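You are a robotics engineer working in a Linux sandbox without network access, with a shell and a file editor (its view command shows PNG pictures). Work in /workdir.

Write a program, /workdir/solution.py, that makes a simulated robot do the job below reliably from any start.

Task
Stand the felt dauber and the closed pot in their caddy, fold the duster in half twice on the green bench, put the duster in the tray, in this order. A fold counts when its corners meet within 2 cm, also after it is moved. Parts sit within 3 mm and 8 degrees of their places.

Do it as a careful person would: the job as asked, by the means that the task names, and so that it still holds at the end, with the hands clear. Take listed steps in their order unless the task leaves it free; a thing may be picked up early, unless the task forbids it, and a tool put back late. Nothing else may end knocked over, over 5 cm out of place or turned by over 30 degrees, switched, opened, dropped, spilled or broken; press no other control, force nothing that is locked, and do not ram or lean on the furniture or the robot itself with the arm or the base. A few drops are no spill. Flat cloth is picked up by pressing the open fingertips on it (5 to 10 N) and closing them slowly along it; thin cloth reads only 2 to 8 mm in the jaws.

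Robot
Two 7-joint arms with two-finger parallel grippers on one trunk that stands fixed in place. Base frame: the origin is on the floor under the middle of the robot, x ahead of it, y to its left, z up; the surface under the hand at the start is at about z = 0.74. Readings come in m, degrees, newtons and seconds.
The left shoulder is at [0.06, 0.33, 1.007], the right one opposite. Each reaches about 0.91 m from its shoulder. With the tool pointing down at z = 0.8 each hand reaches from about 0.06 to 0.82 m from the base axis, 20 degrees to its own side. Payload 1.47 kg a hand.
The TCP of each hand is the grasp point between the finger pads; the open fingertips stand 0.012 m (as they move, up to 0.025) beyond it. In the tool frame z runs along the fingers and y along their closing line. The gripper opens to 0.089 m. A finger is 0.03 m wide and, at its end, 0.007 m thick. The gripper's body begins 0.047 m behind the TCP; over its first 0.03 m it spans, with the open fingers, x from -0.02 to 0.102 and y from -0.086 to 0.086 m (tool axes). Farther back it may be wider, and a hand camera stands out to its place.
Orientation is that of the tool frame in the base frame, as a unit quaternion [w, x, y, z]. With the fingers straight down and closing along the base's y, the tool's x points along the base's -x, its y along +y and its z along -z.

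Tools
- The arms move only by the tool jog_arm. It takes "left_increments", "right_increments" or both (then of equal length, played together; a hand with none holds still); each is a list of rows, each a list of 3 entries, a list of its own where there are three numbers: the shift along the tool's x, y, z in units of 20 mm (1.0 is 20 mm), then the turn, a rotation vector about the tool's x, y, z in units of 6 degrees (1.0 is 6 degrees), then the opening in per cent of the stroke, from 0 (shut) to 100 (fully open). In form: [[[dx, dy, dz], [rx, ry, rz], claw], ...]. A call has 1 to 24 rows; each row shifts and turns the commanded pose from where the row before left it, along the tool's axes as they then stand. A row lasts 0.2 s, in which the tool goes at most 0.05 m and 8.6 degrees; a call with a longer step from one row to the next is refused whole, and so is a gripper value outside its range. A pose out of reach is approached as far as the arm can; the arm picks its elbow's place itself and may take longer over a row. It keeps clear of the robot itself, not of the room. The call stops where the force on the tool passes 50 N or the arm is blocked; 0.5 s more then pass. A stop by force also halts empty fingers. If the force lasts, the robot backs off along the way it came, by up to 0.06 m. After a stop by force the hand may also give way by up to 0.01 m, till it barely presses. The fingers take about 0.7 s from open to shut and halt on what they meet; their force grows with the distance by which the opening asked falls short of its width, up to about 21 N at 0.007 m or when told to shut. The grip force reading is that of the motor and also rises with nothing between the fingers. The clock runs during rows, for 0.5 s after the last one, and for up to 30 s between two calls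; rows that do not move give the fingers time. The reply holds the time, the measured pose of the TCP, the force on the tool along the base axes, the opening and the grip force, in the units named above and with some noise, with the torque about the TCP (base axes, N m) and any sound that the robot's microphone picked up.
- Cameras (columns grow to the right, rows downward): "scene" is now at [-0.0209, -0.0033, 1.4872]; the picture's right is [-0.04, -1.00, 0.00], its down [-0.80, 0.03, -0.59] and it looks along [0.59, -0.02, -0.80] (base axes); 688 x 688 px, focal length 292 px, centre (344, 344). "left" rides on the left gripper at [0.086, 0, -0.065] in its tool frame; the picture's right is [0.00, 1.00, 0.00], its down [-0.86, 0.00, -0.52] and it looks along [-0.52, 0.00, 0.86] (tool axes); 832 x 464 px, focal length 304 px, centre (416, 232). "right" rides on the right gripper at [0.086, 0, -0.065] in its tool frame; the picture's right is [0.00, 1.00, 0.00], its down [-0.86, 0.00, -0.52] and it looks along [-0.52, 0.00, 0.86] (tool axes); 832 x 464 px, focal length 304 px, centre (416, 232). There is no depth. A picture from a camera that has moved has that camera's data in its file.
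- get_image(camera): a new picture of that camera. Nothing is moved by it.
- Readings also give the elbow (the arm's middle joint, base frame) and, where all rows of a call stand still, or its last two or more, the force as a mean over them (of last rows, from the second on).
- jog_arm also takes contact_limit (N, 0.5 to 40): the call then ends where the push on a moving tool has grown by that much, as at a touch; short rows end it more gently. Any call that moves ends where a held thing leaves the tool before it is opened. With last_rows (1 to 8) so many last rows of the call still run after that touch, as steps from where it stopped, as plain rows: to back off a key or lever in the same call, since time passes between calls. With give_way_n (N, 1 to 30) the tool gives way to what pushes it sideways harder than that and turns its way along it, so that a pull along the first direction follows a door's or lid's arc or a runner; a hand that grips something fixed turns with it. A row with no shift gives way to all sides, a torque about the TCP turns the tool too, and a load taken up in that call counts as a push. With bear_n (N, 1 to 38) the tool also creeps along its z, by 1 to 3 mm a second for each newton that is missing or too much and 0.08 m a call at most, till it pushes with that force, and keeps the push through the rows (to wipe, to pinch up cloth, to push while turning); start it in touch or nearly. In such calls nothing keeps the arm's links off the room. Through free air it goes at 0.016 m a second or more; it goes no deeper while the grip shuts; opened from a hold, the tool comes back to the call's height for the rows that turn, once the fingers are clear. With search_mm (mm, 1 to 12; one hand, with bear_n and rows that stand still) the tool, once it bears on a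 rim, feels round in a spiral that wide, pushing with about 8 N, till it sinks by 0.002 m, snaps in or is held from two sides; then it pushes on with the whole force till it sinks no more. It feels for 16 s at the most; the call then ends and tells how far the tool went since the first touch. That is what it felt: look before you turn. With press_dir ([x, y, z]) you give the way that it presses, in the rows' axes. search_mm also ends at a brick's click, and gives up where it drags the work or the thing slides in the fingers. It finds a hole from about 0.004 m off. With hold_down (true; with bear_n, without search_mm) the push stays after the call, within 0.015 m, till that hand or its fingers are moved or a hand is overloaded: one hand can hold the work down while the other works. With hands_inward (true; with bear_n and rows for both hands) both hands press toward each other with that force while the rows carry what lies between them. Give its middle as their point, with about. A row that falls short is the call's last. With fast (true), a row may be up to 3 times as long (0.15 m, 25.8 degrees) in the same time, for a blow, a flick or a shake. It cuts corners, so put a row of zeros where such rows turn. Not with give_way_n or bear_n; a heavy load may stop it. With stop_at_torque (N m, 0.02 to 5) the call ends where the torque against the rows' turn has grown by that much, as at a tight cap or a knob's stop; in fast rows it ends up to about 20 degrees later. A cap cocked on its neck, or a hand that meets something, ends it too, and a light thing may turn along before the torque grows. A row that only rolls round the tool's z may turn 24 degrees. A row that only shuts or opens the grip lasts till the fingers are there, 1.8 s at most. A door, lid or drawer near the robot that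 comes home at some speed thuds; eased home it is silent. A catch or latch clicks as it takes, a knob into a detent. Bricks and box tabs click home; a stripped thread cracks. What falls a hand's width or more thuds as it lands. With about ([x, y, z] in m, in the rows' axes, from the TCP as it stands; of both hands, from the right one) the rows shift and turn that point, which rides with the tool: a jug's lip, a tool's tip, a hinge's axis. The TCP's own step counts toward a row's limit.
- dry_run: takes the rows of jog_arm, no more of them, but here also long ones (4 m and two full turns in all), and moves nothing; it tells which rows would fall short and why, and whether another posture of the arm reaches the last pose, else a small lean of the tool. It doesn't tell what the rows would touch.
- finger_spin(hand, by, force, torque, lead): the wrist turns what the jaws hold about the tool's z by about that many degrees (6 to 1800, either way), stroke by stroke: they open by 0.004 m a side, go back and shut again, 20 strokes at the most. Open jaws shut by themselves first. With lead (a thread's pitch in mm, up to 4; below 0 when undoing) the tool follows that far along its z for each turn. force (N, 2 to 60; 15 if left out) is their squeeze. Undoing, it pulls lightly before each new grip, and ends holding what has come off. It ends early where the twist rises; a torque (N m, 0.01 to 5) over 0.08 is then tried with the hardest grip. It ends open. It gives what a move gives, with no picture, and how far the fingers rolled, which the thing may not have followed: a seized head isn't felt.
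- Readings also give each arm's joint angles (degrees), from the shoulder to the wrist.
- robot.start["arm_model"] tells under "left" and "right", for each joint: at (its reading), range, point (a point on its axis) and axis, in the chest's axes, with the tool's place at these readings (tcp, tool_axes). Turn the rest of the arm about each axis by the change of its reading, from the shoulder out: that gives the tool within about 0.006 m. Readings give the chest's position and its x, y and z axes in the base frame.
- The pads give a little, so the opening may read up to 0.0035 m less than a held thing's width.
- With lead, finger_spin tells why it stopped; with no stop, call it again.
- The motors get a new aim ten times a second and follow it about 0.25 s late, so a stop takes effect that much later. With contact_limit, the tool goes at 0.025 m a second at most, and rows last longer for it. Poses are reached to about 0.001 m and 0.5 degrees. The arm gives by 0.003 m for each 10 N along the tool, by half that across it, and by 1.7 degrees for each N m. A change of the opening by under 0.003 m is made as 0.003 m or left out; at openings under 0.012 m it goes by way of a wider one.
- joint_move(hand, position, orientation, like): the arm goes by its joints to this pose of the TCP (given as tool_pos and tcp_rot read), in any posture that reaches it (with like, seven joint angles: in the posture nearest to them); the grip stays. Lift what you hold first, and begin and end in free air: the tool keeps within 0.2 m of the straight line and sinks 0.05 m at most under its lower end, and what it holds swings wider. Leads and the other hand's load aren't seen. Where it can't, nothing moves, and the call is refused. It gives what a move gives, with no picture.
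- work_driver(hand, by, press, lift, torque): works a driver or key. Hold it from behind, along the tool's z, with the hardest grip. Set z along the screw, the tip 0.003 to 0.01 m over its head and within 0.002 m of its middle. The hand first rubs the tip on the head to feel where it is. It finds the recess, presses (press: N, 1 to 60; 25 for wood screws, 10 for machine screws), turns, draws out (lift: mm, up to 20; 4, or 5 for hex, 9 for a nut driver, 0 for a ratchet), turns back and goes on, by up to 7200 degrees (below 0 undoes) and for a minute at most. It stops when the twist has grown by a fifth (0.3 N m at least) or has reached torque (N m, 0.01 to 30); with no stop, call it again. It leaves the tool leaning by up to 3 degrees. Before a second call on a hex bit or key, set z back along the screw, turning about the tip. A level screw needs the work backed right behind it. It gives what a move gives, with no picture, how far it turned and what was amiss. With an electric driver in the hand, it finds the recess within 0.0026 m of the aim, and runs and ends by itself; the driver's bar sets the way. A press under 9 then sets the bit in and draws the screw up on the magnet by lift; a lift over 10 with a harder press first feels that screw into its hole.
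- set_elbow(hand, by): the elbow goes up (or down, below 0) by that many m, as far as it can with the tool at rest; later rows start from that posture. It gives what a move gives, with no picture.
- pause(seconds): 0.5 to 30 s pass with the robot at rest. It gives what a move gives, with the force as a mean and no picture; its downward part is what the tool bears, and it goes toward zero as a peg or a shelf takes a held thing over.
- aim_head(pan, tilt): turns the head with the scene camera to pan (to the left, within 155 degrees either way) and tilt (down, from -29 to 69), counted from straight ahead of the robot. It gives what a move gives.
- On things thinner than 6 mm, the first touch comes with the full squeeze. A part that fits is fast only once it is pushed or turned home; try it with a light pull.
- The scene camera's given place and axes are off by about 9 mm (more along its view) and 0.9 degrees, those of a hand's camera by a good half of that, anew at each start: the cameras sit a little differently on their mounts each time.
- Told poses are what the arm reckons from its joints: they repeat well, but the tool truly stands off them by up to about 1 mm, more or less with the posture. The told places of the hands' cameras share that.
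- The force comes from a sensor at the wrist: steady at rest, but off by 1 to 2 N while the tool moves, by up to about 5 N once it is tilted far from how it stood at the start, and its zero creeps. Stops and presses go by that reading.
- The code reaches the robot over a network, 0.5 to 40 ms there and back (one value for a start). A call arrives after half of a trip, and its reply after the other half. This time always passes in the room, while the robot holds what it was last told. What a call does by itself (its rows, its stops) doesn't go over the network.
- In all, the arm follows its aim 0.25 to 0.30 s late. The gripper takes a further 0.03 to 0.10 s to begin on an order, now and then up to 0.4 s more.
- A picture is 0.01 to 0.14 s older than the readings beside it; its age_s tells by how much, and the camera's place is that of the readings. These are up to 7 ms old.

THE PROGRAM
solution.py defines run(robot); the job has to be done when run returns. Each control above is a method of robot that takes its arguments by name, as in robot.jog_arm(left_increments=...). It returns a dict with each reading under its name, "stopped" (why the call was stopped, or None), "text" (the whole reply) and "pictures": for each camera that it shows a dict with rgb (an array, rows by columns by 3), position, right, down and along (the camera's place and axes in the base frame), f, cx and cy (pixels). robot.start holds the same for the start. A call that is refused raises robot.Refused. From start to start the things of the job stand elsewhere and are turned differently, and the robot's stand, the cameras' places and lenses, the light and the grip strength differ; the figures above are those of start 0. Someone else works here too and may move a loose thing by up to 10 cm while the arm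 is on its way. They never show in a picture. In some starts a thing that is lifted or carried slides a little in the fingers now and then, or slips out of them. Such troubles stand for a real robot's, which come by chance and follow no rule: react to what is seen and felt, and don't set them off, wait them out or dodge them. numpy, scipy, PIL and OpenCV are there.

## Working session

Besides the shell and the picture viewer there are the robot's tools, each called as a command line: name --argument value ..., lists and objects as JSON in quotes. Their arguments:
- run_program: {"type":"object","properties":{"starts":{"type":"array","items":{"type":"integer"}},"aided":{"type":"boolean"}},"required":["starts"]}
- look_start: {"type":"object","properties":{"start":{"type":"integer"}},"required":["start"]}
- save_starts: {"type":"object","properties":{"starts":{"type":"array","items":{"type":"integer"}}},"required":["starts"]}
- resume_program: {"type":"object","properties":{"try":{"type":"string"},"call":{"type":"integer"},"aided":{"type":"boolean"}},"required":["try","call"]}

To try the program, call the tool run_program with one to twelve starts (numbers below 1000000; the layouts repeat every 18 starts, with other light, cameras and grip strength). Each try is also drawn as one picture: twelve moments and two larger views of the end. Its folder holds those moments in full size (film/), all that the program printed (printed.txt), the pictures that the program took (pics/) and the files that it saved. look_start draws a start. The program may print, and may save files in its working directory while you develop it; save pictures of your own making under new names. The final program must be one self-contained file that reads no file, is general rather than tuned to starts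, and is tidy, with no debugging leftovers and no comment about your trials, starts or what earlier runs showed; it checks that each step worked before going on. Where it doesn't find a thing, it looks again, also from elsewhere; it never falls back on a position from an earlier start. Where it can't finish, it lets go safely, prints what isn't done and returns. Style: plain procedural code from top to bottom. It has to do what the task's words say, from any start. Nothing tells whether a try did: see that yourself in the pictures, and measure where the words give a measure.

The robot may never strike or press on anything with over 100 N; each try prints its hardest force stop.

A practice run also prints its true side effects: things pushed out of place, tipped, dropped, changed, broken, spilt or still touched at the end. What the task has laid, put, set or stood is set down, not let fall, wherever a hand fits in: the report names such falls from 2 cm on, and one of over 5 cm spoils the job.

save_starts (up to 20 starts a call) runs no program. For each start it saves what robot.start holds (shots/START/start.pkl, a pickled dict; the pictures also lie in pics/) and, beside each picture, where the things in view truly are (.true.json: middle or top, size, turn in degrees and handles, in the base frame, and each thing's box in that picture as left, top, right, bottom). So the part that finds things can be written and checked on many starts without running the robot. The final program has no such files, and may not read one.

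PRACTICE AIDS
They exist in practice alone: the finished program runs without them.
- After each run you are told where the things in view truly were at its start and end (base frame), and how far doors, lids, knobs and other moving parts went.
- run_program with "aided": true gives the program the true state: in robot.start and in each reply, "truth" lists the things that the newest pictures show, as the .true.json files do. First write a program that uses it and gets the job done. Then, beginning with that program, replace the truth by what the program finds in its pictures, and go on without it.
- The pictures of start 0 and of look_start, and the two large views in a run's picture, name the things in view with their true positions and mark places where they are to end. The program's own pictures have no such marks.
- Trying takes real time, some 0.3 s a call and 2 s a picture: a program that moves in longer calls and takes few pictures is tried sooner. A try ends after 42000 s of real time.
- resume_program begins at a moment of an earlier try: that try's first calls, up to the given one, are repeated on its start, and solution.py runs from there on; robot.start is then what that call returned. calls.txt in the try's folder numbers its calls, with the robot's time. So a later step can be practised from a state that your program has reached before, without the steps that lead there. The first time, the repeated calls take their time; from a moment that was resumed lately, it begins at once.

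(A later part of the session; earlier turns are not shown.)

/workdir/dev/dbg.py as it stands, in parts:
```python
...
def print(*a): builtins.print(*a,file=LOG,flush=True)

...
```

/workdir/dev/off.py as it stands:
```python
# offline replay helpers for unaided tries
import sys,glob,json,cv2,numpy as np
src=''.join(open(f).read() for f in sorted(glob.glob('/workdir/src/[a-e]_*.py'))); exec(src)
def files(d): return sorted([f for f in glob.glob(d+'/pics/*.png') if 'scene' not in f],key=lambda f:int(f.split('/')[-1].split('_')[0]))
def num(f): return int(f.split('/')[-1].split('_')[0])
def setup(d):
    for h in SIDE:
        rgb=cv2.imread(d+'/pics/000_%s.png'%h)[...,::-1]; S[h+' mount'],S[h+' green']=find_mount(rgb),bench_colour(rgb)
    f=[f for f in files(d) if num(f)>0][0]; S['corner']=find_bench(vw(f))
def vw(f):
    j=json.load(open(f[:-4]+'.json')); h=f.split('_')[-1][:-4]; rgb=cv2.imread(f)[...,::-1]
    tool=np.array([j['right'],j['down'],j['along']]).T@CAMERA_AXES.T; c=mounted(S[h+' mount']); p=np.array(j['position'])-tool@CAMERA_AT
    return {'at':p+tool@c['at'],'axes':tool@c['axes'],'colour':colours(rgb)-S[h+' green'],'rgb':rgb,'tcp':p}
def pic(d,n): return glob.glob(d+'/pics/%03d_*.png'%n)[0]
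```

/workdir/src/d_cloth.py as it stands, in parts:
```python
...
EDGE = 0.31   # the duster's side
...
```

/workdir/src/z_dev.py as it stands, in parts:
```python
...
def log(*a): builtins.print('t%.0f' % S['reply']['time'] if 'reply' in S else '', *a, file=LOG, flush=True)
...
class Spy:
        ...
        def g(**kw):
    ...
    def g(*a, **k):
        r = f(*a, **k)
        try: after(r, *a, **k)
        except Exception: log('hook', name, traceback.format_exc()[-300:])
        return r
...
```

```bash
cd /workdir; for s in 319 330 294; do echo "== $s"; cut -c1-160 runs/186_start$s/log.txt; done; ls runs/186_start319; cat dev/uv.py | head -40
```

```text
== 319
t9 bench (198 323) (200 320)
t17  find caddy (362 -254) 264 sc0.88 err(0 -1) 
t17  find dauber (275 -245) 0 sc0.87 err(-1 -3) 
t17  find lid (254 -158) 0 sc0.75 err(-0 0) 
t17  find pot (345 -103) 0 sc0.90 err(1 -1) 
t17  find tray (555 -172) 72 sc0.93 err(1 2) 
t29  find caddy (364 -254) 264 sc0.86 err(2 -1) 
t29  find dauber None (276 -242) foot 740.0 tilt 0
t29 seated left dauber False (362 -262 901) w88.8 F [-0.0, 0.0, 0.0] (276 -242) foot 740.0 tilt 0
t31  find dauber (276 -242) 0 sc0.89 err(-0 -0) 
t33  find dauber (276 -242) 0 sc0.86 err(0 -0) 
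t38 pick left dauber True (276 -242 787) w19.2 F [-0.0, 0.0, 0.0] (276 -242) foot 740.0 tilt 0
t40 carry left dauber True (360 -296 815) w19.2 F [-0.0, 0.0, 0.0] (359 -297) foot 768.0 tilt 0
t43   STOP jog_arm stopped in row 3 (left hand): it sank and bears again, or is held from two sides; the commanded pose is now the measured one
t43   SEARCH from ['(359 -299 801)']
t46 insert left dauber True (360 -298 791) w19.2 F [-0.0, 0.0, 1.0] (359 -297) foot 744.0 tilt 3
t60  find caddy (363 -253) 264 sc0.82 err(0 0) 
t60  find dauber (358 -296) 0 sc0.87 err(-0 -0) 
t60 seated right dauber True (363 -262 899) w88.8 F [0.0, -0.0, 0.0] (358 -296) foot 744.0 tilt 0
t60 STOW dauber True
t61  find caddy (363 -253) 264 sc0.82 err(0 0) 
t61  find pot None (344 -102) foot 740.0 tilt 0
t61 seated right pot False (363 -261 900) w88.8 F [0.0, -0.0, 0.0] (344 -102) foot 740.0 tilt 0
t64  find pot (344 -103) 0 sc0.75 err(0 -1) 
t66  find pot (344 -103) 0 sc0.72 err(0 -1) 
t71 pick right pot True (344 -103 781) w48.4 F [0.0, -0.0, 0.0] (345 -102) foot 740.0 tilt 0
t74 carry right pot True (366 -225 809) w48.4 F [0.0, -0.0, -0.0] (366 -225) foot 768.0 tilt 0
t78 insert right pot True (367 -224 785) w48.4 F [-1.0, -2.0, 10.0] (367 -224) foot 744.0 tilt 0
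t82  find caddy (364 -252) 264 sc0.85 err(1 0) 
t82  find pot (367 -224) 0 sc0.85 err(-0 0) 
t82 seated right pot True (362 -261 897) w88.4 F [0.0, -0.0, 0.0] (367 -224) foot 744.0 tilt 0
t82 STOW pot True
t84  find caddy (364 -252) 264 sc0.83 err(1 -0) 
t84  find lid None (254 -158) foot 740.0 tilt 0
t84 seated right lid False (362 -260 897) w88.4 F [0.0, -0.0, 0.0] (254 -158) foot 740.0 tilt 0
t87  find lid (254 -157) 0 sc0.80 err(-0 1) 
t88  find lid (254 -158) 0 sc0.83 err(-0 0) 
t93 pick right lid True (252 -159 781) w18.0 F [0.0, -0.0, 0.0] (253 -158) foot 740.0 tilt 0
t96 carry right lid True (366 -225 839) w18.0 F [0.0, -0.0, 0.0] (366 -224) foot 798.0 tilt 0
t99 insert right lid True (367 -224 814) w18.0 F [-2.0, -3.0, 11.0] (367 -223) foot 774.0 tilt 0
t104  find caddy (364 -252) 264 sc0.80 err(1 -0) 
t104  find lid (367 -223) 0 sc0.67 err(-0 -0) 
t104 seated right lid True (361 -261 896) w88.8 F [0.0, -0.0, 0.0] (367 -223) foot 774.0 tilt 0
t104 STOW lid True
t108  find tray (555 -172) 72 sc0.93 err(1 2) 
t108 patch (475 143) (198 323)
t116 T A0.30 124x169 s124 
t142  gather l7.6 r8.0
t142  pinch True [7.6, 8.0]
t150   span 261 [2.0, 2.0]
t160 SPREAD  
t170 T A0.67 216x300 s28 
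t190  gather l2.0 r2.0
t190  pinch True [2.0, 2.0]
t196   span 275 [2.0, 2.0]
t207 SPREAD  
t217 T A0.80 249x311 s15 
t238 TUG  
t248 T A0.87 273x308 s32 
t270 TUG  
t285 T A1.01 311x313 s8 
t308  gather l2.0 r2.0
t308  pinch True [2.0, 2.0]
t314   span 276 [2.0, 2.0]
t321 FOLD_SHEET  
t321 EARS [] 0
t331 T A0.52 159x315 s4 gap 2,6 top 15 (473 -15 1)(473 297 2)(472 296 4)(478 -11 2)
t331 STRIP gap 2,6
t344 EDGE42 5.6>5.6
t353 FOLD_STRIP  
t358 T A0.26 157x160 s15 gap 60 top 41 (471 248 33)(476 291 1)(475 289 2)(471 247 41)
t358 BEFORE gap 60 (-1 -2 1)(-5 -43 32)(-5 -44 40)
t374 PAT  
t377 T A0.27 161x168 s20 gap 33 top 32 (478 304 2)(480 290 1)(479 287 2)(478 320 1)
t377 CHECK gap 33 (-2 30 0)(-2 14 1)(-1 -3 1)
t382 STAG 17 (-8 15) gap 33
t408 IRON  
t415 T A0.28 161x170 s11 gap 33 top 20 (482 327 3)(481 305 1)(480 303 2)(483 336 1)
t415 CHECK gap 33 (2 31 0)(-1 -2 1)(1 22 2)
t419 STAG 7 (-3 6) gap 33
t440 EDGE50 5.6>5.6
t456 DRAW_IN  
t461 T A0.27 160x165 s7 gap 27 top 23 (496 -98 8)(510 -96 6)(511 -100 7)(485 -93 6)
t461  find tray (554 -172) 72 sc0.94 err(0 2) 
t461 CHECK gap 27 (-7 24 0)(-3 -3 1)(-7 12 2)
t463 STAG 8 (-3 8) gap 27
t463 LAY_IN_TRAY True 
t468  find caddy (364 -252) 264 sc0.76 err(1 0) 
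t468  find dauber (359 -296) 0 sc0.84 err(-0 -1) 
t468 seated right dauber True (363 -260 900) w88.8 F [1.0, -1.0, 0.0] (359 -295) foot 744.0 tilt 0
t468 STOW dauber True
t470  find caddy (364 -252) 264 sc0.79 err(1 0) 
t470  find lid (367 -223) 0 sc0.67 err(0 -0) 
t470 seated right lid True (363 -260 900) w88.8 F [1.0, -1.0, 0.0] (367 -223) foot 774.0 tilt 0
t470 STOW lid True
t470 DO_JOB  
== 330
t8 bench (348 319) (350 320)
t15  find caddy (502 -126) 247 sc0.91 err(0 1) 
t15  find dauber (408 -110) 0 sc0.90 err(-1 -1) 
t15  find lid (401 -295) 0 sc0.77 err(-1 -1) 
t15  find pot (393 -169) 0 sc0.67 err(-1 -2) 
t15  find tray (704 -175) -4 sc0.95 err(0 1) 
t19  find caddy (502 -127) 247 sc0.90 err(0 0) 
t19  find dauber None (409 -109) foot 740.0 tilt 0
t19 seated right dauber False (499 -133 900) w88.8 F [0.0, -0.0, -0.0] (409 -109) foot 740.0 tilt 0
t21  find dauber (409 -110) 0 sc0.91 err(-0 -1) 
t23  find dauber (409 -109) 0 sc0.88 err(-0 -0) 
t28 pick right dauber True (408 -110 787) w19.2 F [0.0, -0.0, -0.0] (408 -109) foot 740.0 tilt 1
t30 carry right dauber True (485 -166 815) w19.2 F [0.0, -0.0, -1.0] (486 -166) foot 768.0 tilt 1
t34 insert right dauber True (487 -166 791) w19.2 F [-0.0, -2.0, 8.0] (486 -166) foot 744.0 tilt 1
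t38  find caddy (502 -127) 247 sc0.81 err(0 -0) 
t38  find dauber (486 -167) 0 sc0.79 err(-0 -1) 
t38 seated right dauber True (498 -134 896) w88.8 F [0.0, -0.0, -1.0] (486 -166) foot 744.0 tilt 0
t38 STOW dauber True
t39  find caddy (503 -127) 247 sc0.83 err(1 0) 
t39  find pot None (394 -167) foot 740.0 tilt 0
t39 seated right pot False (499 -134 896) w88.8 F [0.0, -0.0, -0.0] (394 -167) foot 740.0 tilt 0
t42  find pot (394 -169) 0 sc0.74 err(0 -2) 
t44  find pot (394 -168) 0 sc0.68 err(0 -1) 
t49 pick right pot True (393 -168 777) w48.4 F [-0.0, 0.0, -1.0] (393 -166) foot 740.0 tilt 0
t52 carry right pot True (512 -102 843) w48.4 F [0.0, -0.0, -1.0] (512 -100) foot 806.0 tilt 0
t58 insert right pot True (512 -101 781) w48.4 F [-3.0, -2.0, 9.0] (512 -100) foot 744.0 tilt 0
t62  find caddy (501 -126) 248 sc0.83 err(0 -0) 
t62  find pot (512 -100) 0 sc0.82 err(-0 0) 
t62 seated right pot True (499 -135 896) w88.8 F [0.0, -0.0, -1.0] (512 -100) foot 744.0 tilt 0
t62 STOW pot True
t64  find caddy (501 -126) 248 sc0.83 err(0 0) 
t64  find lid None (402 -294) foot 740.0 tilt 0
t64 seated right lid False (498 -133 896) w88.8 F [0.0, -0.0, -0.0] (402 -294) foot 740.0 tilt 0
t67  find lid (402 -295) 0 sc0.82 err(-0 -1) 
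t68  find lid (402 -295) 0 sc0.84 err(-0 -1) 
t73 pick right lid True (401 -296 781) w17.6 F [0.0, 0.0, -0.0] (401 -294) foot 740.0 tilt 0
t77 carry right lid True (511 -101 850) w17.6 F [-0.0, -0.0, -1.0] (511 -100) foot 809.0 tilt 0
t82 insert right lid True (512 -100 815) w17.6 F [-1.0, -1.0, 8.0] (512 -99) foot 774.0 tilt 0
t86  find caddy (501 -126) 248 sc0.76 err(0 -0) 
t86  find lid (512 -99) 0 sc0.61 err(-0 -0) 
t86 seated right lid True (498 -135 895) w88.8 F [0.0, -0.0, -0.0] (512 -99) foot 774.0 tilt 0
t86 STOW lid True
t89  find tray (704 -175) -4 sc0.95 err(0 1) 
t89 patch (528 136) (348 319)
t98 T A0.25 120x192 s89 
t121  gather l7.2 r2.4
t121  pinch True [7.2, 2.4]
t129   span 237 [3.6, 2.0]
t141 SPREAD  
t152 T A0.27 111x200 s150 
t177  gather l6.8 r6.4
t177  pinch True [6.8, 6.4]
t184   span 238 [2.8, 2.0]
t194 SPREAD  
t206 T A0.66 242x272 s26 
t230  gather l3.2 r7.6
t230  pinch True [3.2, 7.6]
t230   STOP jog_arm stopped in row 4 (right hand): the held thing left the tool; the commanded pose is now the measured one
t231  lift_pair False (607 261 821) w3.2 | (597 30 818) w0.0
t247  drape None (417 135 860) w26.0 | (420 -560 1060) w88.4
t247  abandon None (417 135 860) w26.0 | (420 -560 1060) w88.4
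t247 SPREAD  
t250 T A0.34 183x199 s122 
t272  gather l2.4 r2.0
t272  pinch True [2.4, 2.0]
t279   span 210 [2.0, 2.0]
t290 SPREAD  
t301 T A0.75 272x272 s94 
t325 TUG  
t339 T A0.75 264x280 s71 
t361  gather l2.0 r2.0
t361  pinch True [2.0, 2.0]
t368   span 277 [2.0, 2.0]
t379 SPREAD  
t390 T A0.82 250x313 s7 
t411 TUG  
t422 T A0.94 291x311 s29 
t445 TUG  
t460 T A1.02 312x316 s5 
t488  gather l5.2 r2.0
t488  pinch True [5.2, 2.0]
t495   span 285 [2.0, 2.0]
t503 FOLD_SHEET  
t503 EARS [] 0
t513 T A0.51 155x315 s5 gap 13,23 top 28 (531 -19 6)(523 -28 1)(523 285 6)(505 272 1)
t513 STRIP gap 13,23
t527 EDGE42 8.8>4.0
t537 FOLD_STRIP  
t542 T A0.26 156x159 s5 gap 45 top 36 (529 276 28)(524 257 35)(525 282 5)(502 279 2)
t542 BEFORE gap 45 (23 3 3)(27 -3 26)(22 -22 33)
t558 PAT  
t560 T A0.28 161x164 s6 gap 39 top 18 (530 308 1)(523 314 5)(525 291 1)(496 288 2)
t560 CHECK gap 39 (-5 -17 0)(-34 -20 1)(-7 6 4)
t565 STAG 12 (6 -10) gap 39
t586 EDGE50 8.4>8.4
t604 DRAW_IN  
t608 T A0.27 160x163 s10 gap 29 top 40 (671 -101 10)(666 -103 18)(687 -106 10)(674 -129 7)
t608  find tray (705 -188) -4 sc0.90 err(-0 -0) 
t608 CHECK gap 29 (3 -16 0)(-23 -16 -3)(-4 3 8)
t610 STAG 9 (7 -5) gap 29
t610 LAY_IN_TRAY True 
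t614  find caddy (501 -126) 248 sc0.78 err(0 0) 
t614  find dauber (485 -166) 0 sc0.83 err(-1 -1) 
t614 seated right dauber True (498 -133 900) w88.8 F [1.0, -0.0, -1.0] (486 -165) foot 744.0 tilt 0
t614 STOW dauber True
t615  find caddy (501 -126) 248 sc0.79 err(0 0) 
t615  find lid (512 -99) 0 sc0.64 err(-0 0) 
t615 seated right lid True (498 -133 900) w88.8 F [1.0, -0.0, -1.0] (512 -99) foot 774.0 tilt 0
t615 STOW lid True
t615 DO_JOB  
== 294
t9 bench (350 321) (350 320)
t15  find caddy (502 -127) 247 sc0.97 err(-0 0) 
t15  find dauber (407 -110) 0 sc0.87 err(-2 -1) 
t15  find lid (400 -296) 0 sc0.75 err(-2 -2) 
t15  find pot (392 -170) 0 sc0.66 err(-2 -3) 
t15  find tray (704 -176) -4 sc0.94 err(0 0) 
t18  find caddy (503 -127) 247 sc0.93 err(1 0) 
t18  find dauber None (409 -109) foot 740.0 tilt 0
t18 seated right dauber False (499 -134 900) w88.8 F [0.0, 0.0, 0.0] (409 -109) foot 740.0 tilt 0
t21  find dauber (409 -111) 0 sc0.92 err(-0 -2) 
t23  find dauber (409 -110) 0 sc0.87 err(0 -1) 
t28 pick right dauber True (410 -109 787) w19.2 F [0.0, 0.0, 0.0] (409 -109) foot 740.0 tilt 0
t30 carry right dauber True (485 -167 815) w19.2 F [-0.0, 0.0, 0.0] (483 -167) foot 768.0 tilt 4
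t34   STOP jog_arm stopped in row 3 (right hand): it sank and bears again, or is held from two sides; the commanded pose is now the measured one
t34   SEARCH from ['(487 -166 801)']
t37 insert right dauber True (488 -166 790) w19.2 F [-0.0, -0.0, -0.0] (486 -166) foot 744.0 tilt 3
t42  find caddy (503 -127) 246 sc0.87 err(1 -0) 
t42  find dauber (485 -167) 0 sc0.89 err(0 -1) 
t42 seated right dauber True (500 -133 900) w88.8 F [0.0, -0.0, 0.0] (485 -166) foot 744.0 tilt 0
t42 STOW dauber True
t43  find caddy (502 -127) 246 sc0.88 err(0 0) 
t43  find pot None (394 -167) foot 740.0 tilt 0
t43 seated right pot False (500 -134 900) w88.8 F [-0.0, -0.0, 0.0] (394 -167) foot 740.0 tilt 0
t46  find pot (395 -171) 0 sc0.75 err(1 -4) 
t48  find pot (395 -168) 0 sc0.69 err(1 -1) 
t53 pick right pot True (395 -168 781) w48.4 F [0.0, -0.0, 0.0] (394 -167) foot 740.0 tilt 0
t56 carry right pot True (514 -101 848) w48.4 F [0.0, -0.0, -0.0] (513 -100) foot 801.0 tilt 0
t62 insert right pot True (514 -101 790) w48.4 F [-2.0, -2.0, 10.0] (514 -100) foot 744.0 tilt 0
t66  find caddy (503 -126) 247 sc0.88 err(1 -0) 
t66  find pot (514 -100) 0 sc0.83 err(0 -0) 
t66 seated right pot True (499 -134 895) w88.8 F [-0.0, 0.0, -0.0] (514 -100) foot 744.0 tilt 0
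t66 STOW pot True
t68  find caddy (503 -126) 247 sc0.88 err(1 -0) 
t68  find lid None (402 -294) foot 740.0 tilt 0
t68 seated right lid False (499 -134 895) w88.8 F [-0.0, 0.0, -0.0] (402 -294) foot 740.0 tilt 0
t71  find lid (402 -294) 0 sc0.83 err(-0 0) 
t72  find lid (402 -294) 0 sc0.83 err(-0 -0) 
t77 pick right lid False (402 -295 780) w0.0 F [0.0, -0.0, -0.0] (488 -278) foot 740.0 tilt 0
t82  find caddy (503 -125) 247 sc0.87 err(1 1) 
t82  find lid None (488 -278) foot 740.0 tilt 0
t82 seated right lid False (499 -134 895) w88.8 F [-0.0, -0.0, -0.0] (488 -278) foot 740.0 tilt 0
t85  find lid None (488 -278) foot 740.0 tilt 0
t88  find lid (488 -278) 0 sc0.86 err(0 0) 
t90  find caddy (503 -126) 246 sc0.88 err(1 -0) 
t90  find lid None (488 -278) foot 740.0 tilt 0
t90 seated right lid False (499 -133 895) w88.8 F [-0.0, -1.0, 0.0] (488 -278) foot 740.0 tilt 0
t93  find lid (488 -278) 0 sc0.84 err(0 -0) 
t94  find lid (488 -278) 0 sc0.83 err(0 -0) 
t99 pick right lid True (488 -278 781) w17.9 F [1.0, -0.0, 3.0] (488 -278) foot 740.0 tilt 0
t102 carry right lid True (512 -101 849) w17.9 F [-0.0, 0.0, -0.0] (511 -101) foot 808.0 tilt 0
t107 insert right lid True (513 -101 815) w17.9 F [-1.0, -1.0, 8.0] (513 -101) foot 774.0 tilt 0
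t111  find caddy (502 -127) 247 sc0.78 err(1 0) 
t111  find lid (513 -101) 0 sc0.75 err(1 0) 
t111 seated right lid True (500 -135 895) w88.8 F [0.0, -0.0, -0.0] (512 -101) foot 774.0 tilt 0
t111 STOW lid True
t114  find tray (704 -175) -4 sc0.95 err(0 1) 
t114 patch (530 137) (350 321)
t123 T A0.25 120x191 s90 
t142  gather l3.6 r2.9
t142  pinch True [3.6, 2.9]
t150   span 241 [3.2, 2.3]
t161 SPREAD  
t172 T A0.20 73x200 s136 
t196  gather l2.9 r2.3
t196  pinch True [2.9, 2.3]
t203   span 307 [2.9, 2.3]
t214 SPREAD  
t224 T A0.35 127x237 s183 
t250  gather l2.3 r2.9
t250  pinch True [2.3, 2.9]
t256   span 250 [2.0, 2.9]
t267 SPREAD  
t278 T A0.83 269x294 s29 
t299 TUG  
t310 T A0.94 301x302 s21 
t334 TUG  
t347 T A0.96 301x307 s21 
t368 TUG  
t379 T A0.98 303x310 s14 
t407  gather l2.0 r6.4
t407  pinch True [2.0, 6.4]
t415   span 275 [2.0, 2.0]
t426 SPREAD  
t437 T A0.81 250x309 s13 
t458 TUG  
t468 T A0.96 300x310 s23 
t493 TUG  
t507 T A1.02 311x313 s10 
t530 TUG  
t542 T A1.01 308x314 s12 
t565  gather l2.0 r2.0
t565  pinch True [2.0, 2.0]
t573   span 273 [2.0, 2.0]
t584 SPREAD  OVER
t594 T A0.80 247x313 s18 
t618  gather l6.0 r2.0
t618  pinch True [6.0, 2.0]
t626   span 274 [2.0, 2.0]
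t636 SPREAD  
t648 T A0.81 250x312 s10 
t669 TUG  
t681 T A0.88 273x308 s61 
t705 TUG  
t718 T A1.01 311x313 s9 
t752  gather l7.2 r2.0
t752  pinch True [7.2, 2.0]
t752   STOP jog_arm stopped in row 4 (left hand): the held thing left the tool; the commanded pose is now the measured one
t753  lift_pair False (739 136 828) w0.0 | (462 138 830) w2.0
t770  drape None (420 560 1060) w88.8 | (420 136 860) w27.2
t770  abandon None (420 560 1060) w88.8 | (420 136 860) w27.2
t770 FOLD_SHEET  
t770 EARS [] 0.006
calls.txt
close.pkl
data.pkl
dbg.jpg
film
film.png
log.txt
pics
printed.txt
solution.py
# uv.py RUN START [first last] : top-down tiles of duster pictures of an unaided try
import sys,glob,json,cv2,numpy as np,re
def tiles(run,st,N=200):
    d='/workdir/runs/%s_start%s'%(run,st); T=[]
    for f in sorted(glob.glob(d+'/pics/*.png'),key=lambda f:int(f.split('/')[-1].split('_')[0])):
        if 'scene' in f: continue
        j=json.load(open(f[:-4]+'.json')); im=cv2.imread(f); n=int(f.split('/')[-1].split('_')[0])
        if n<60: continue
        P=np.array(j['position']); A=np.array([j['right'],j['down'],j['along']]).T
        L=np.log(cv2.GaussianBlur(im.astype(np.float32),(0,0),1.5)+4); m=((L[...,0]-L[...,1])<-0.55)&(L[...,2]-L[...,1]>0.05)
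        k,lab,stt,cen=cv2.connectedComponentsWithStats(m.astype(np.uint8))
        if k<2 or stt[1:,4].max()<1500: continue
        vv,uu=np.nonzero(lab==1+stt[1:,4].argmax()); r=np.c_[(uu-416)/303.6,(vv-232)/303.6,np.ones(len(uu))]@A.T
        p=P+r*((0.745-P[2])/r[:,2])[:,None]; c=(p.min(0)+p.max(0))/2; half=0.22 if np.ptp(p,axis=0).max()>0.25 else 0.14
        if P[2]<0.93: t=cv2.resize(im[100:420,256:576],(N,N),interpolation=cv2.INTER_AREA)
        else:
            s=np.linspace(half,-half,2*N); g=np.stack(np.meshgrid(c[0]+s,c[1]+s,[0.745],indexing='ij'),-1)[:,:,0]
            q=(g-P)@A; t=cv2.resize(cv2.remap(im,(q[...,:2]/q[...,2:]*303.6+[416,232]).astype(np.float32),None,1),(N,N),interpolation=cv2.INTER_AREA)
        cv2.putText(t,'%d:%d%s'%(len(T),n,f.split('_')[-1][0]),(2,N-4),0,0.45,(255,255,255),1); T.append(t)
    return T
if __name__=='__main__':
    T=[]; N=int(sys.argv[2])
    for a in sys.argv[3:]:
        st,_,r=a.partition(':'); t=tiles(sys.argv[1],st,N); t=eval('t[%s]'%(r or ':'))
        cv2.putText(t[0],st,(2,14),0,0.5,(255,255,0),2); T+=t
    W=1800//N; T+=[T[0]*0]*(-len(T)%W)
    cv2.imwrite('/workdir/dev/v.jpg',np.vstack([np.hstack(T[i:i+W]) for i in range(0,len(T),W)]))
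```

```bash
cd /workdir; ls dev | tr '\n' ' '; echo; for r in 185 186; do for d in runs/${r}_start*; do s=${d##*start}; echo "== $r $s L$((s%18)) $(grep -E 'find tray' $d/log.txt | head -1 | cut -c15-40)"; grep -E "CHECK|EDGE|BEFORE|STRIP gap" $d/log.txt | sed 's/^t[0-9]* //' | cut -c1-60 | tr '\n' '|' | sed 's/CHECK gap/C/g; s/BEFORE gap/B/g'; echo; done; done
```

```text
b1.py b2.py b3.py b4.py b5.py b6.py b7.py b8.py b9.py base.py base_old.py br.py br2.py br3.py cal1.py cal2.py cal3.py cal4.py cal5.py col1.py common.py cr.py cu.py cv.py da.py dbg.py dd.py dr.py dr2.py ds.pkl ds.py ds2.pkl ds2.py ds3.pkl ds3.py dust0.png dust1.png e1.py e10.py e11.py e12.py e13.py e14.py e15.py e16.py e17.py e18.py e19.py e2.py e20.py e21.py e3.py e4.py e5.py e6.py e7.py e8.py e9.py ears.npy ed.pkl ed.py ed2.py ed3.py eh.py em.py em2.py ev.py f1.py f2.py f2e.py f3.py fc.py fl.py fz.py geo1.py geo2.py gm.py l.sh l2.py last.py lay.py lf.py lg.sh ln.py ln2.py ls.py mk.sh model.py mont.py motion.py nf.py o2.py of.py off.py pl.py rep.py resume.py rs.sh scenes0.png scenes1.png sight.py sj.py sm.sh sn.py solution_183.py solution_184.py sq1.py sq2.py sq3.py sq4.py sq5.py t1.py t2.py t3.py t4.py t5.py t6.py t7.py t8.py t9.py tf.py tidy.py tl.py tm.py tr.py tw.pkl tw.py tw2.py tw3.py tw4.py two.sh uv.py v.jpg v.png v1.jpg v2.jpg x1.py x10.py x11.py x12.py x13.py x14.py x15.py x16.py x17.py x18.py x19.py x2.py x20.py x21.py x22.py x23.py x24.py x25.py x26.py x26b.py x27.py x28.py x29.py x3.py x30.py x31.py x32.py x33.py x34.py x35.py x36.py x37.py x38.py x39.py x4.py x40.py x41.py x42.py x43.py x44.py x45.py x46.py x47.py x48.py x49.py x5.py x50.py x51.py x52.py x53.py x54.py x55.py x56.py x57.py x58.py x59.py x6.py x60.py x61.py x62.py x63.py x64.py x65.py x66.py x67.py x68.py x69.py x7.py x8.py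 x9.py xb.py xc.py xs.py xw.py xx.py y1.py zt.py 
== 185 333 L9  (724 -148) 79 sc0.92 err(
STRIP gap 5,13|EDGE42 11.5>49.0|STRIP gap 5,21|EDGE46 11.2>52.9|STRIP gap 6,29|EDGE39 11.2>45.7|STRIP gap 1,7|EDGE42 7.9>4.0|B 10 (6 3 1)(5 -1 8)(2 6 8)|C 8 (7 3 1)(2 6 3)(5 -1 5)|EDGE50 2.5>2.5|EDGE56 3.2>3.2|C 10 (1 4 1)(-3 5 4)(4 -2 6)|C 17 (2 5 1)(-1 5 3)(15 -1 3)|C 11 (1 1 1)(0 0 3)(9 3 6)|
== 185 335 L11  (540 -162) 22 sc0.92 err(
STRIP gap 4,6|EDGE42 6.5>6.5|B 9 (0 -5 1)(1 1 2)(-1 -5 8)|C 7 (3 1 0)(0 -5 1)(0 -3 3)|EDGE50 2.9>2.9|C 14 (-9 -0 2)(-5 -5 1)(-10 -9 4)|C 8 (-8 1 1)(-5 -4 1)(-8 -0 2)|C 12 (-9 2 0)(-5 -3 1)(-12 2 1)|
== 185 338 L14  (578 -152) 82 sc0.93 err(
STRIP gap 7,10|EDGE42 8.0>4.4|B 12 (5 3 0)(4 11 0)(1 8 1)|C 12 (5 3 0)(4 11 0)(1 8 2)|EDGE50 3.6>3.6|C 11 (-2 4 0)(-2 11 0)(-5 8 2)|C 18 (-1 4 2)(-3 8 1)(-4 12 12)|C 15 (-1 4 2)(-3 8 0)(-5 13 5)|
== 185 339 L15  (633 -103) -6 sc0.94 err(
STRIP gap 6,8|EDGE42 5.6>5.6|B 16 (-1 -4 2)(1 4 3)(-7 -10 5)|C 11 (-1 -4 1)(1 4 1)(-7 -4 3)|EDGE50 2.8>2.8|C 37 (-5 12 -10)(-24 23 -16)(-33 -1 -16)|C 44 (-9 22 -5)(-14 37 -21)(-15 31 -15)|C 49 (-9 26 -5)(-16 41 -21)(-21 39 -18)|
== 185 340 L16  None (642 -118) foot 740.
STRIP gap 8,15|EDGE42 4.0>4.0|B 21 (-2 6 3)(0 18 4)(-7 -1 10)|C 18 (1 18 0)(-1 6 1)(1 5 8)|C 18 (-2 6 0)(1 18 0)(-2 16 7)|EDGE50 3.2>3.2|C 23 (-9 4 2)(-18 14 2)(-21 5 9)|C 24 (-8 4 2)(-17 14 1)(-19 10 10)|C 23 (-7 5 1)(-15 16 1)(-18 12 8)|
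== 185 341 L17  (645 -225) 24 sc0.91 err(
STRIP gap 3,12|EDGE42 8.4>5.3|B 14 (-3 3 0)(-3 6 0)(-3 -7 4)|C 10 (-2 2 0)(-1 5 0)(-5 -3 5)|EDGE50 2.4>2.4|EDGE56 3.1>3.1|C 20 (-8 -2 -2)(-15 1 -2)(-13 -15 -2)|C 11 (-6 -1 0)(-11 2 0)(-8 -2 2)|C 12 (-5 1 3)(-10 5 3)(-10 2 5)|
== 185 342 L0  (691 -236) 65 sc0.94 err(
STRIP gap 9,13|EDGE42 6.5>6.5|B 18 (-1 18 0)(1 6 2)(-8 14 4)|C 17 (-1 17 0)(0 5 1)(-4 14 2)|EDGE50 5.7>5.7|C 30 (-13 27 -5)(-3 7 2)(-13 15 -4)|C 31 (-13 28 4)(-4 8 3)(-10 23 5)|C 43 (-14 30 2)(-4 9 4)(-18 39 6)|
== 185 343 L1  (580 -246) 8 sc0.89 err(-
STRIP gap 2,10|EDGE42 5.2>5.2|B 13 (2 1 1)(-3 1 2)(-7 -4 9)|C 16 (2 0 1)(-1 -1 2)(-13 3 5)|C 9 (2 1 1)(-1 -0 2)(-6 2 5)|EDGE50 2.4>2.4|EDGE56 4.1>4.1|C 20 (-0 1 0)(-6 2 2)(-10 -16 5)|C 8 (-1 2 0)(-6 2 2)(-2 1 7)|C 11 (0 3 0)(-6 3 2)(-9 5 5)|
== 185 344 L2  (649 -208) 9 sc0.90 err(0

== 185 345 L3  (588 -86) 10 sc0.91 err(-
STRIP gap 7,10|EDGE42 7.2>7.2|B 11 (3 2 4)(-2 8 5)(-8 4 6)|C 12 (-2 8 1)(2 3 2)(-8 8 3)|EDGE50 2.5>2.5|EDGE56 9.4>9.4|C 10 (-8 4 3)(-1 -0 3)(-9 0 4)|C 8 (-7 4 2)(-1 1 2)(-6 3 3)|C 12 (-7 4 3)(-1 -0 3)(-10 5 3)|
== 185 346 L4  (699 -222) 15 sc0.92 err(

== 185 347 L5  (706 -243) 20 sc0.90 err(

== 186 274 L4  (699 -221) 15 sc0.92 err(
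STRIP gap 7,9|EDGE42 7.6>7.6|B 11 (6 -2 0)(11 3 1)(6 -3 5)|C 14 (-12 -3 1)(-7 -4 1)(1 -7 3)|EDGE50 3.1>3.1|C 10 (-5 -2 -2)(-6 -3 -1)(-1 -10 1)|
== 186 294 L6  (704 -176) -4 sc0.94 err(

== 186 319 L13  (555 -172) 72 sc0.93 err(
STRIP gap 2,6|EDGE42 5.6>5.6|B 60 (-1 -2 1)(-5 -43 32)(-5 -44 40)|C 33 (-2 30 0)(-2 14 1)(-1 -3 1)|C 33 (2 31 0)(-1 -2 1)(1 22 2)|EDGE50 5.6>5.6|C 27 (-7 24 0)(-3 -3 1)(-7 12 2)|
== 186 321 L15  (633 -104) -6 sc0.95 err(
STRIP gap 8,11|EDGE42 3.9>3.9|B 39 (-6 5 0)(-2 -7 19)(-13 -15 33)|C 16 (-5 -0 0)(3 -3 4)(-8 -3 13)|C 18 (-6 -0 0)(3 0 3)(-6 3 17)|EDGE50 3.3>3.3|C 17 (-3 -1 0)(-1 1 4)(-9 2 14)|
== 186 322 L16  None (642 -118) foot 740.
STRIP gap 6,9|EDGE42 6.8>6.8|B 17 (-5 -5 2)(3 2 2)(0 -13 9)|C 16 (-5 -5 1)(3 2 2)(0 -12 8)|EDGE50 2.9>2.9|C 23 (-9 -5 4)(-11 1 5)(-13 -17 8)|C 20 (-9 -4 4)(-11 1 4)(-10 -15 9)|
== 186 330 L6  (704 -175) -4 sc0.95 err(
STRIP gap 13,23|EDGE42 8.8>4.0|B 45 (23 3 3)(27 -3 26)(22 -22 33)|C 39 (-5 -17 0)(-34 -20 1)(-7 6 4)|EDGE50 8.4>8.4|C 29 (3 -16 0)(-23 -16 -3)(-4 3 8)|
== 186 331 L7  (563 -161) -3 sc0.90 err(
STRIP gap 7,8|EDGE42 5.8>5.8|B 7 (5 1 0)(3 5 1)(-1 -0 4)|C 7 (6 1 0)(5 5 1)(6 -1 2)|EDGE50 2.9>2.9|C 25 (-5 -2 1)(-25 0 1)(-23 -10 3)|C 25 (-4 -1 1)(-25 1 1)(-22 -6 3)|C 24 (-5 -2 1)(-24 1 1)(-20 -5 2)|
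== 186 339 L15  (633 -103) -6 sc0.94 err(
STRIP gap 5,8|EDGE42 8.1>4.5|B 15 (2 -4 0)(8 2 4)(4 -11 9)|C 13 (1 -5 0)(8 -0 4)(4 -11 5)|EDGE50 2.8>2.8|C 28 (-4 -2 1)(-18 3 4)(-23 -14 9)|C 22 (-5 -1 1)(-18 4 4)(-20 -8 6)|C 20 (-4 -2 1)(-17 4 4)(-16 -5 10)|
== 186 340 L16  None (642 -118) foot 740.
STRIP gap 6,10|EDGE42 8.4>2.4|B 19 (4 19 0)(-3 17 1)(1 4 1)|C 19 (5 18 0)(-2 17 1)(1 5 1)|EDGE50 3.2>3.2|C 15 (-3 15 1)(-6 8 3)(-3 4 1)|
== 186 342 L0  (691 -236) 65 sc0.94 err(
STRIP gap 13,16|EDGE42 2.9>2.9|B 27 (-1 -6 11)(-6 -2 12)(-6 -8 25)|C 18 (-0 -1 2)(0 1 3)(-9 8 14)|C 15 (-1 0 2)(0 2 3)(-4 7 13)|EDGE50 3.6>3.6|C 18 (-2 -2 8)(-2 -2 9)(0 -2 18)|
== 186 344 L2  (649 -208) 9 sc0.90 err(0
STRIP gap 12,13|EDGE42 7.6>7.6|B 11 (10 -2 5)(-0 -5 6)(6 2 6)|C 18 (5 3 2)(10 -2 2)(-7 2 5)|C 13 (4 4 2)(9 -1 2)(-3 4 5)|EDGE50 6.4>6.4|C 7 (2 1 3)(6 -1 2)(0 -3 4)|
== 186 346 L4  (699 -221) 15 sc0.93 err(
STRIP gap 6,8|EDGE42 8.4>4.5|B 5 (3 1 1)(5 2 1)(1 -1 3)|C 6 (3 1 1)(6 2 1)(2 0 3)|EDGE50 2.5>2.5|EDGE56 4.5>4.5|C 11 (-1 -0 1)(-1 -0 2)(-2 -10 4)|
```

```bash
cd /workdir; python3 dev/uv.py 186 225 331:-10: 339:-10: 319:-10: 330:-10: && echo ok
```

```text
ok
```

View /workdir/dev/v.jpg

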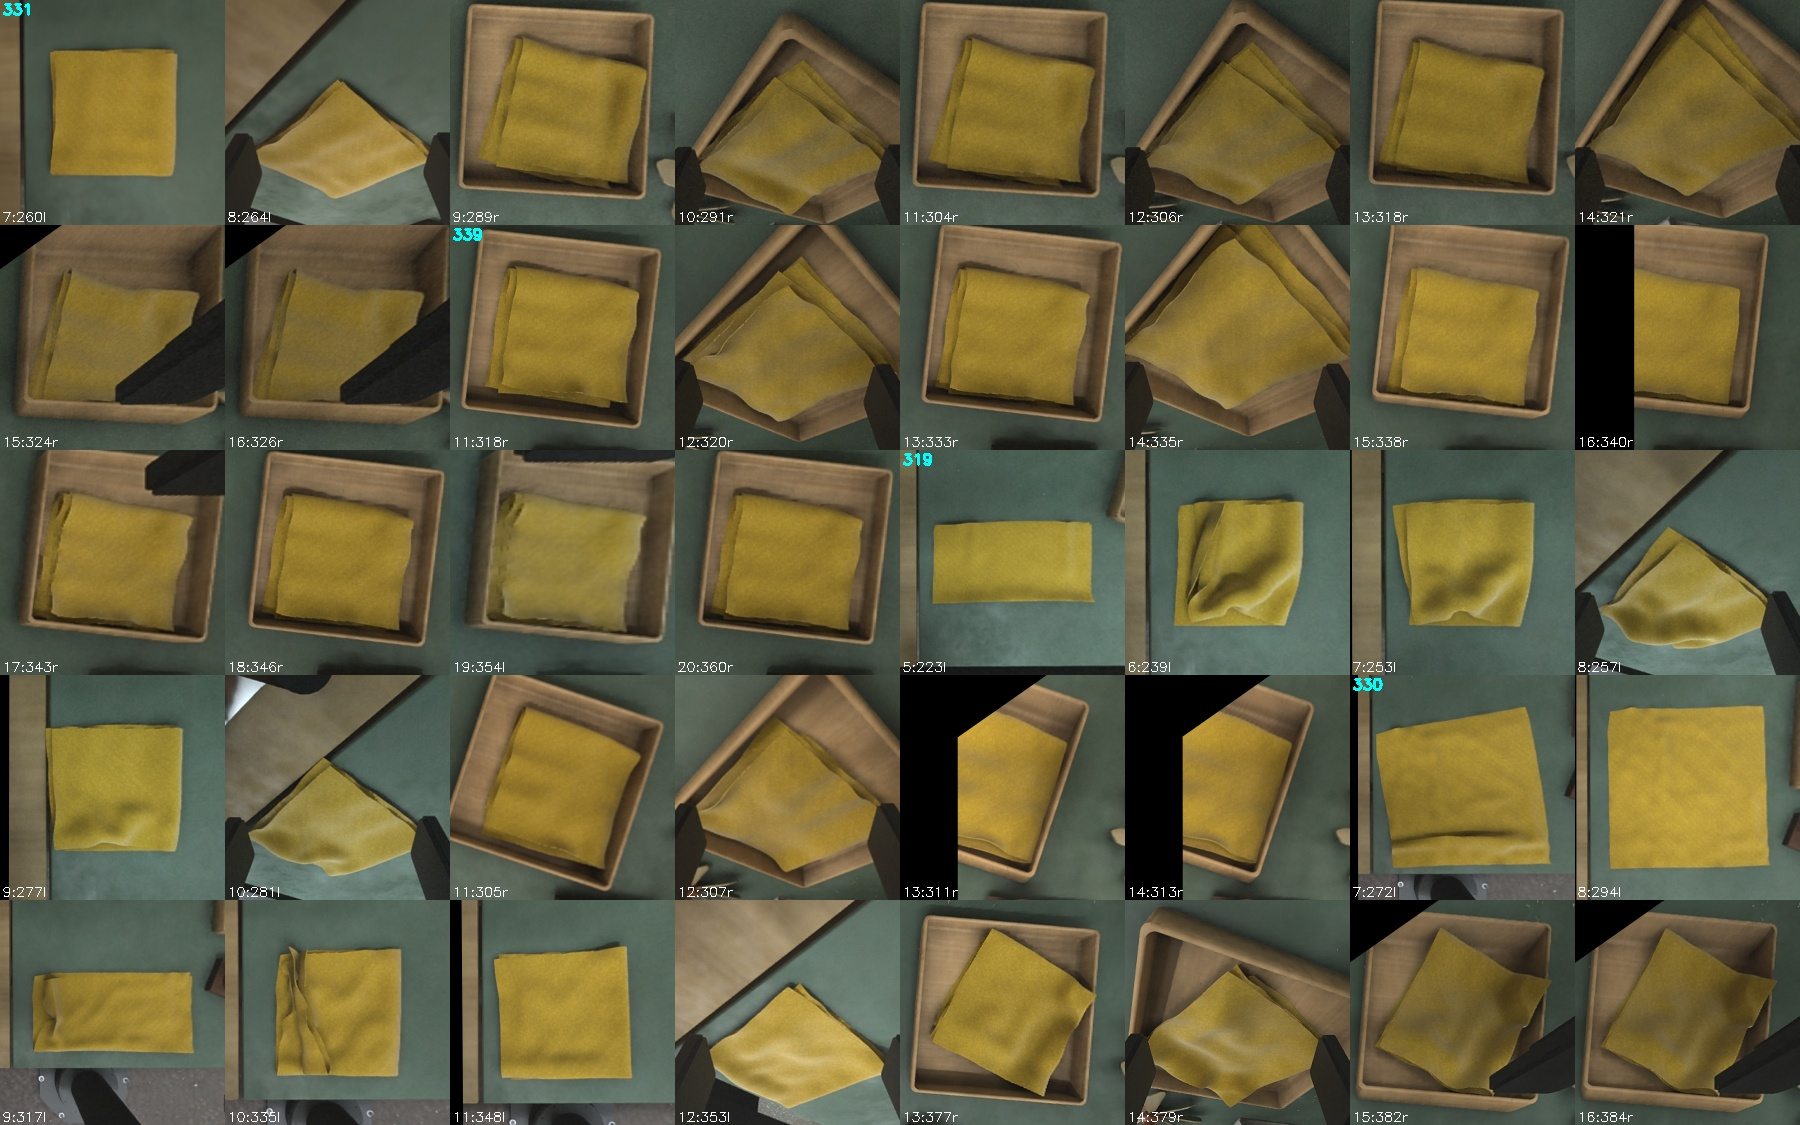

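```bash
cd /workdir; cat > dev/gw.py <<'E'
import glob,re,numpy as np
R=[]
for f in glob.glob('runs/*/log.txt'):
    run=int(f.split('/')[1].split('_')[0]); st=int(re.search(r'start(\d+)',f).group(1))
    L=open(f).read().split('\n'); pre=None; w=None; on=0
    for l in L:
        m=re.search(r'CHECK gap (\d+) (.*)',l)
        if m:
            v=np.array([[float(a) for a in g.split()] for g in re.findall(r'\(([^)]*)\)',m.group(2))])
            if v.shape!=(3,3): continue
            if on and pre is not None: R.append((w[-1],run,st,st%18,len(w),pre[0],int(m.group(1)),v[1:,0].mean()-pre[1][1:,0].mean(),v[1:,1].mean()-pre[1][1:,1].mean())); on=0; pre=None
            else: pre=(int(m.group(1)),v); w=[]
        m=re.search(r'EDGE(50|56|60) [\d.]+>([\d.]+)',l)
        if m and pre is not None: w.append(float(m.group(2)))
        if 'DRAW_IN' in l and w: on=1
for r in sorted(R): print('%.1f r%d s%d L%d n%d  %d>%d  d(%.0f %.0f)'%r)
E
python3 dev/gw.py; sed -n 1,12p dev/tw.py | cut -c1-200
```

```text
2.8 r185 s339 L15 n1  11>37  d(-26 11)
2.8 r186 s339 L15 n1  13>28  d(-26 0)
2.9 r185 s335 L11 n1  7>14  d(-8 -3)
2.9 r186 s322 L16 n1  16>23  d(-14 -3)
2.9 r186 s331 L7 n1  7>25  d(-30 -7)
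3.1 r185 s341 L17 n2  10>20  d(-11 -8)
3.1 r186 s274 L4 n1  14>10  d(-0 -1)
3.2 r185 s333 L9 n2  8>10  d(-3 -1)
3.2 r185 s340 L16 n1  18>23  d(-19 -8)
3.2 r186 s340 L16 n1  19>15  d(-4 -5)
3.3 r186 s321 L15 n1  18>17  d(-4 0)
3.6 r185 s338 L14 n1  12>11  d(-6 0)
3.6 r186 s342 L0 n1  15>18  d(1 -6)
4.1 r185 s343 L1 n2  9>20  d(-4 -8)
4.5 r186 s346 L4 n2  6>11  d(-6 -6)
5.6 r186 s319 L13 n1  33>27  d(-5 -6)
5.7 r185 s342 L0 n1  17>30  d(-6 2)
6.4 r186 s344 L2 n1  13>7  d(0 -4)
8.4 r186 s330 L6 n1  39>29  d(7 0)
9.4 r185 s345 L3 n2  12>10  d(-2 -6)
import off; from off import *
import pickle
LAY={0:((.496,-.263,-86),(.69,-.236,-115)),1:((.397,-.249,-96),(.581,-.246,-82)),2:((.46,-.245,-75),(.649,-.207,-81)),3:((.4,-.1,-90),(.589,-.086,-80)),4:((.517,-.281,-90),(.699,-.223,-75)),5:((.511,-
def lay(st):
    c,t=LAY[st%18]; AT.clear(); AT['caddy']=np.r_[c[:2],.74,c[2]]; AT['tray']=np.r_[t[:2],.74,t[2]]
if __name__=='__main__':
  R=[]
  for d in sorted(sum([glob.glob('/workdir/runs/%s_*'%r) for r in sys.argv[1:]],[])):
    st=int(d.split('start')[1])
    if st in (320,327): continue
    setup(d); lay(st); F=files(d); last=None
    for a,b in zip(F,F[1:]):
```

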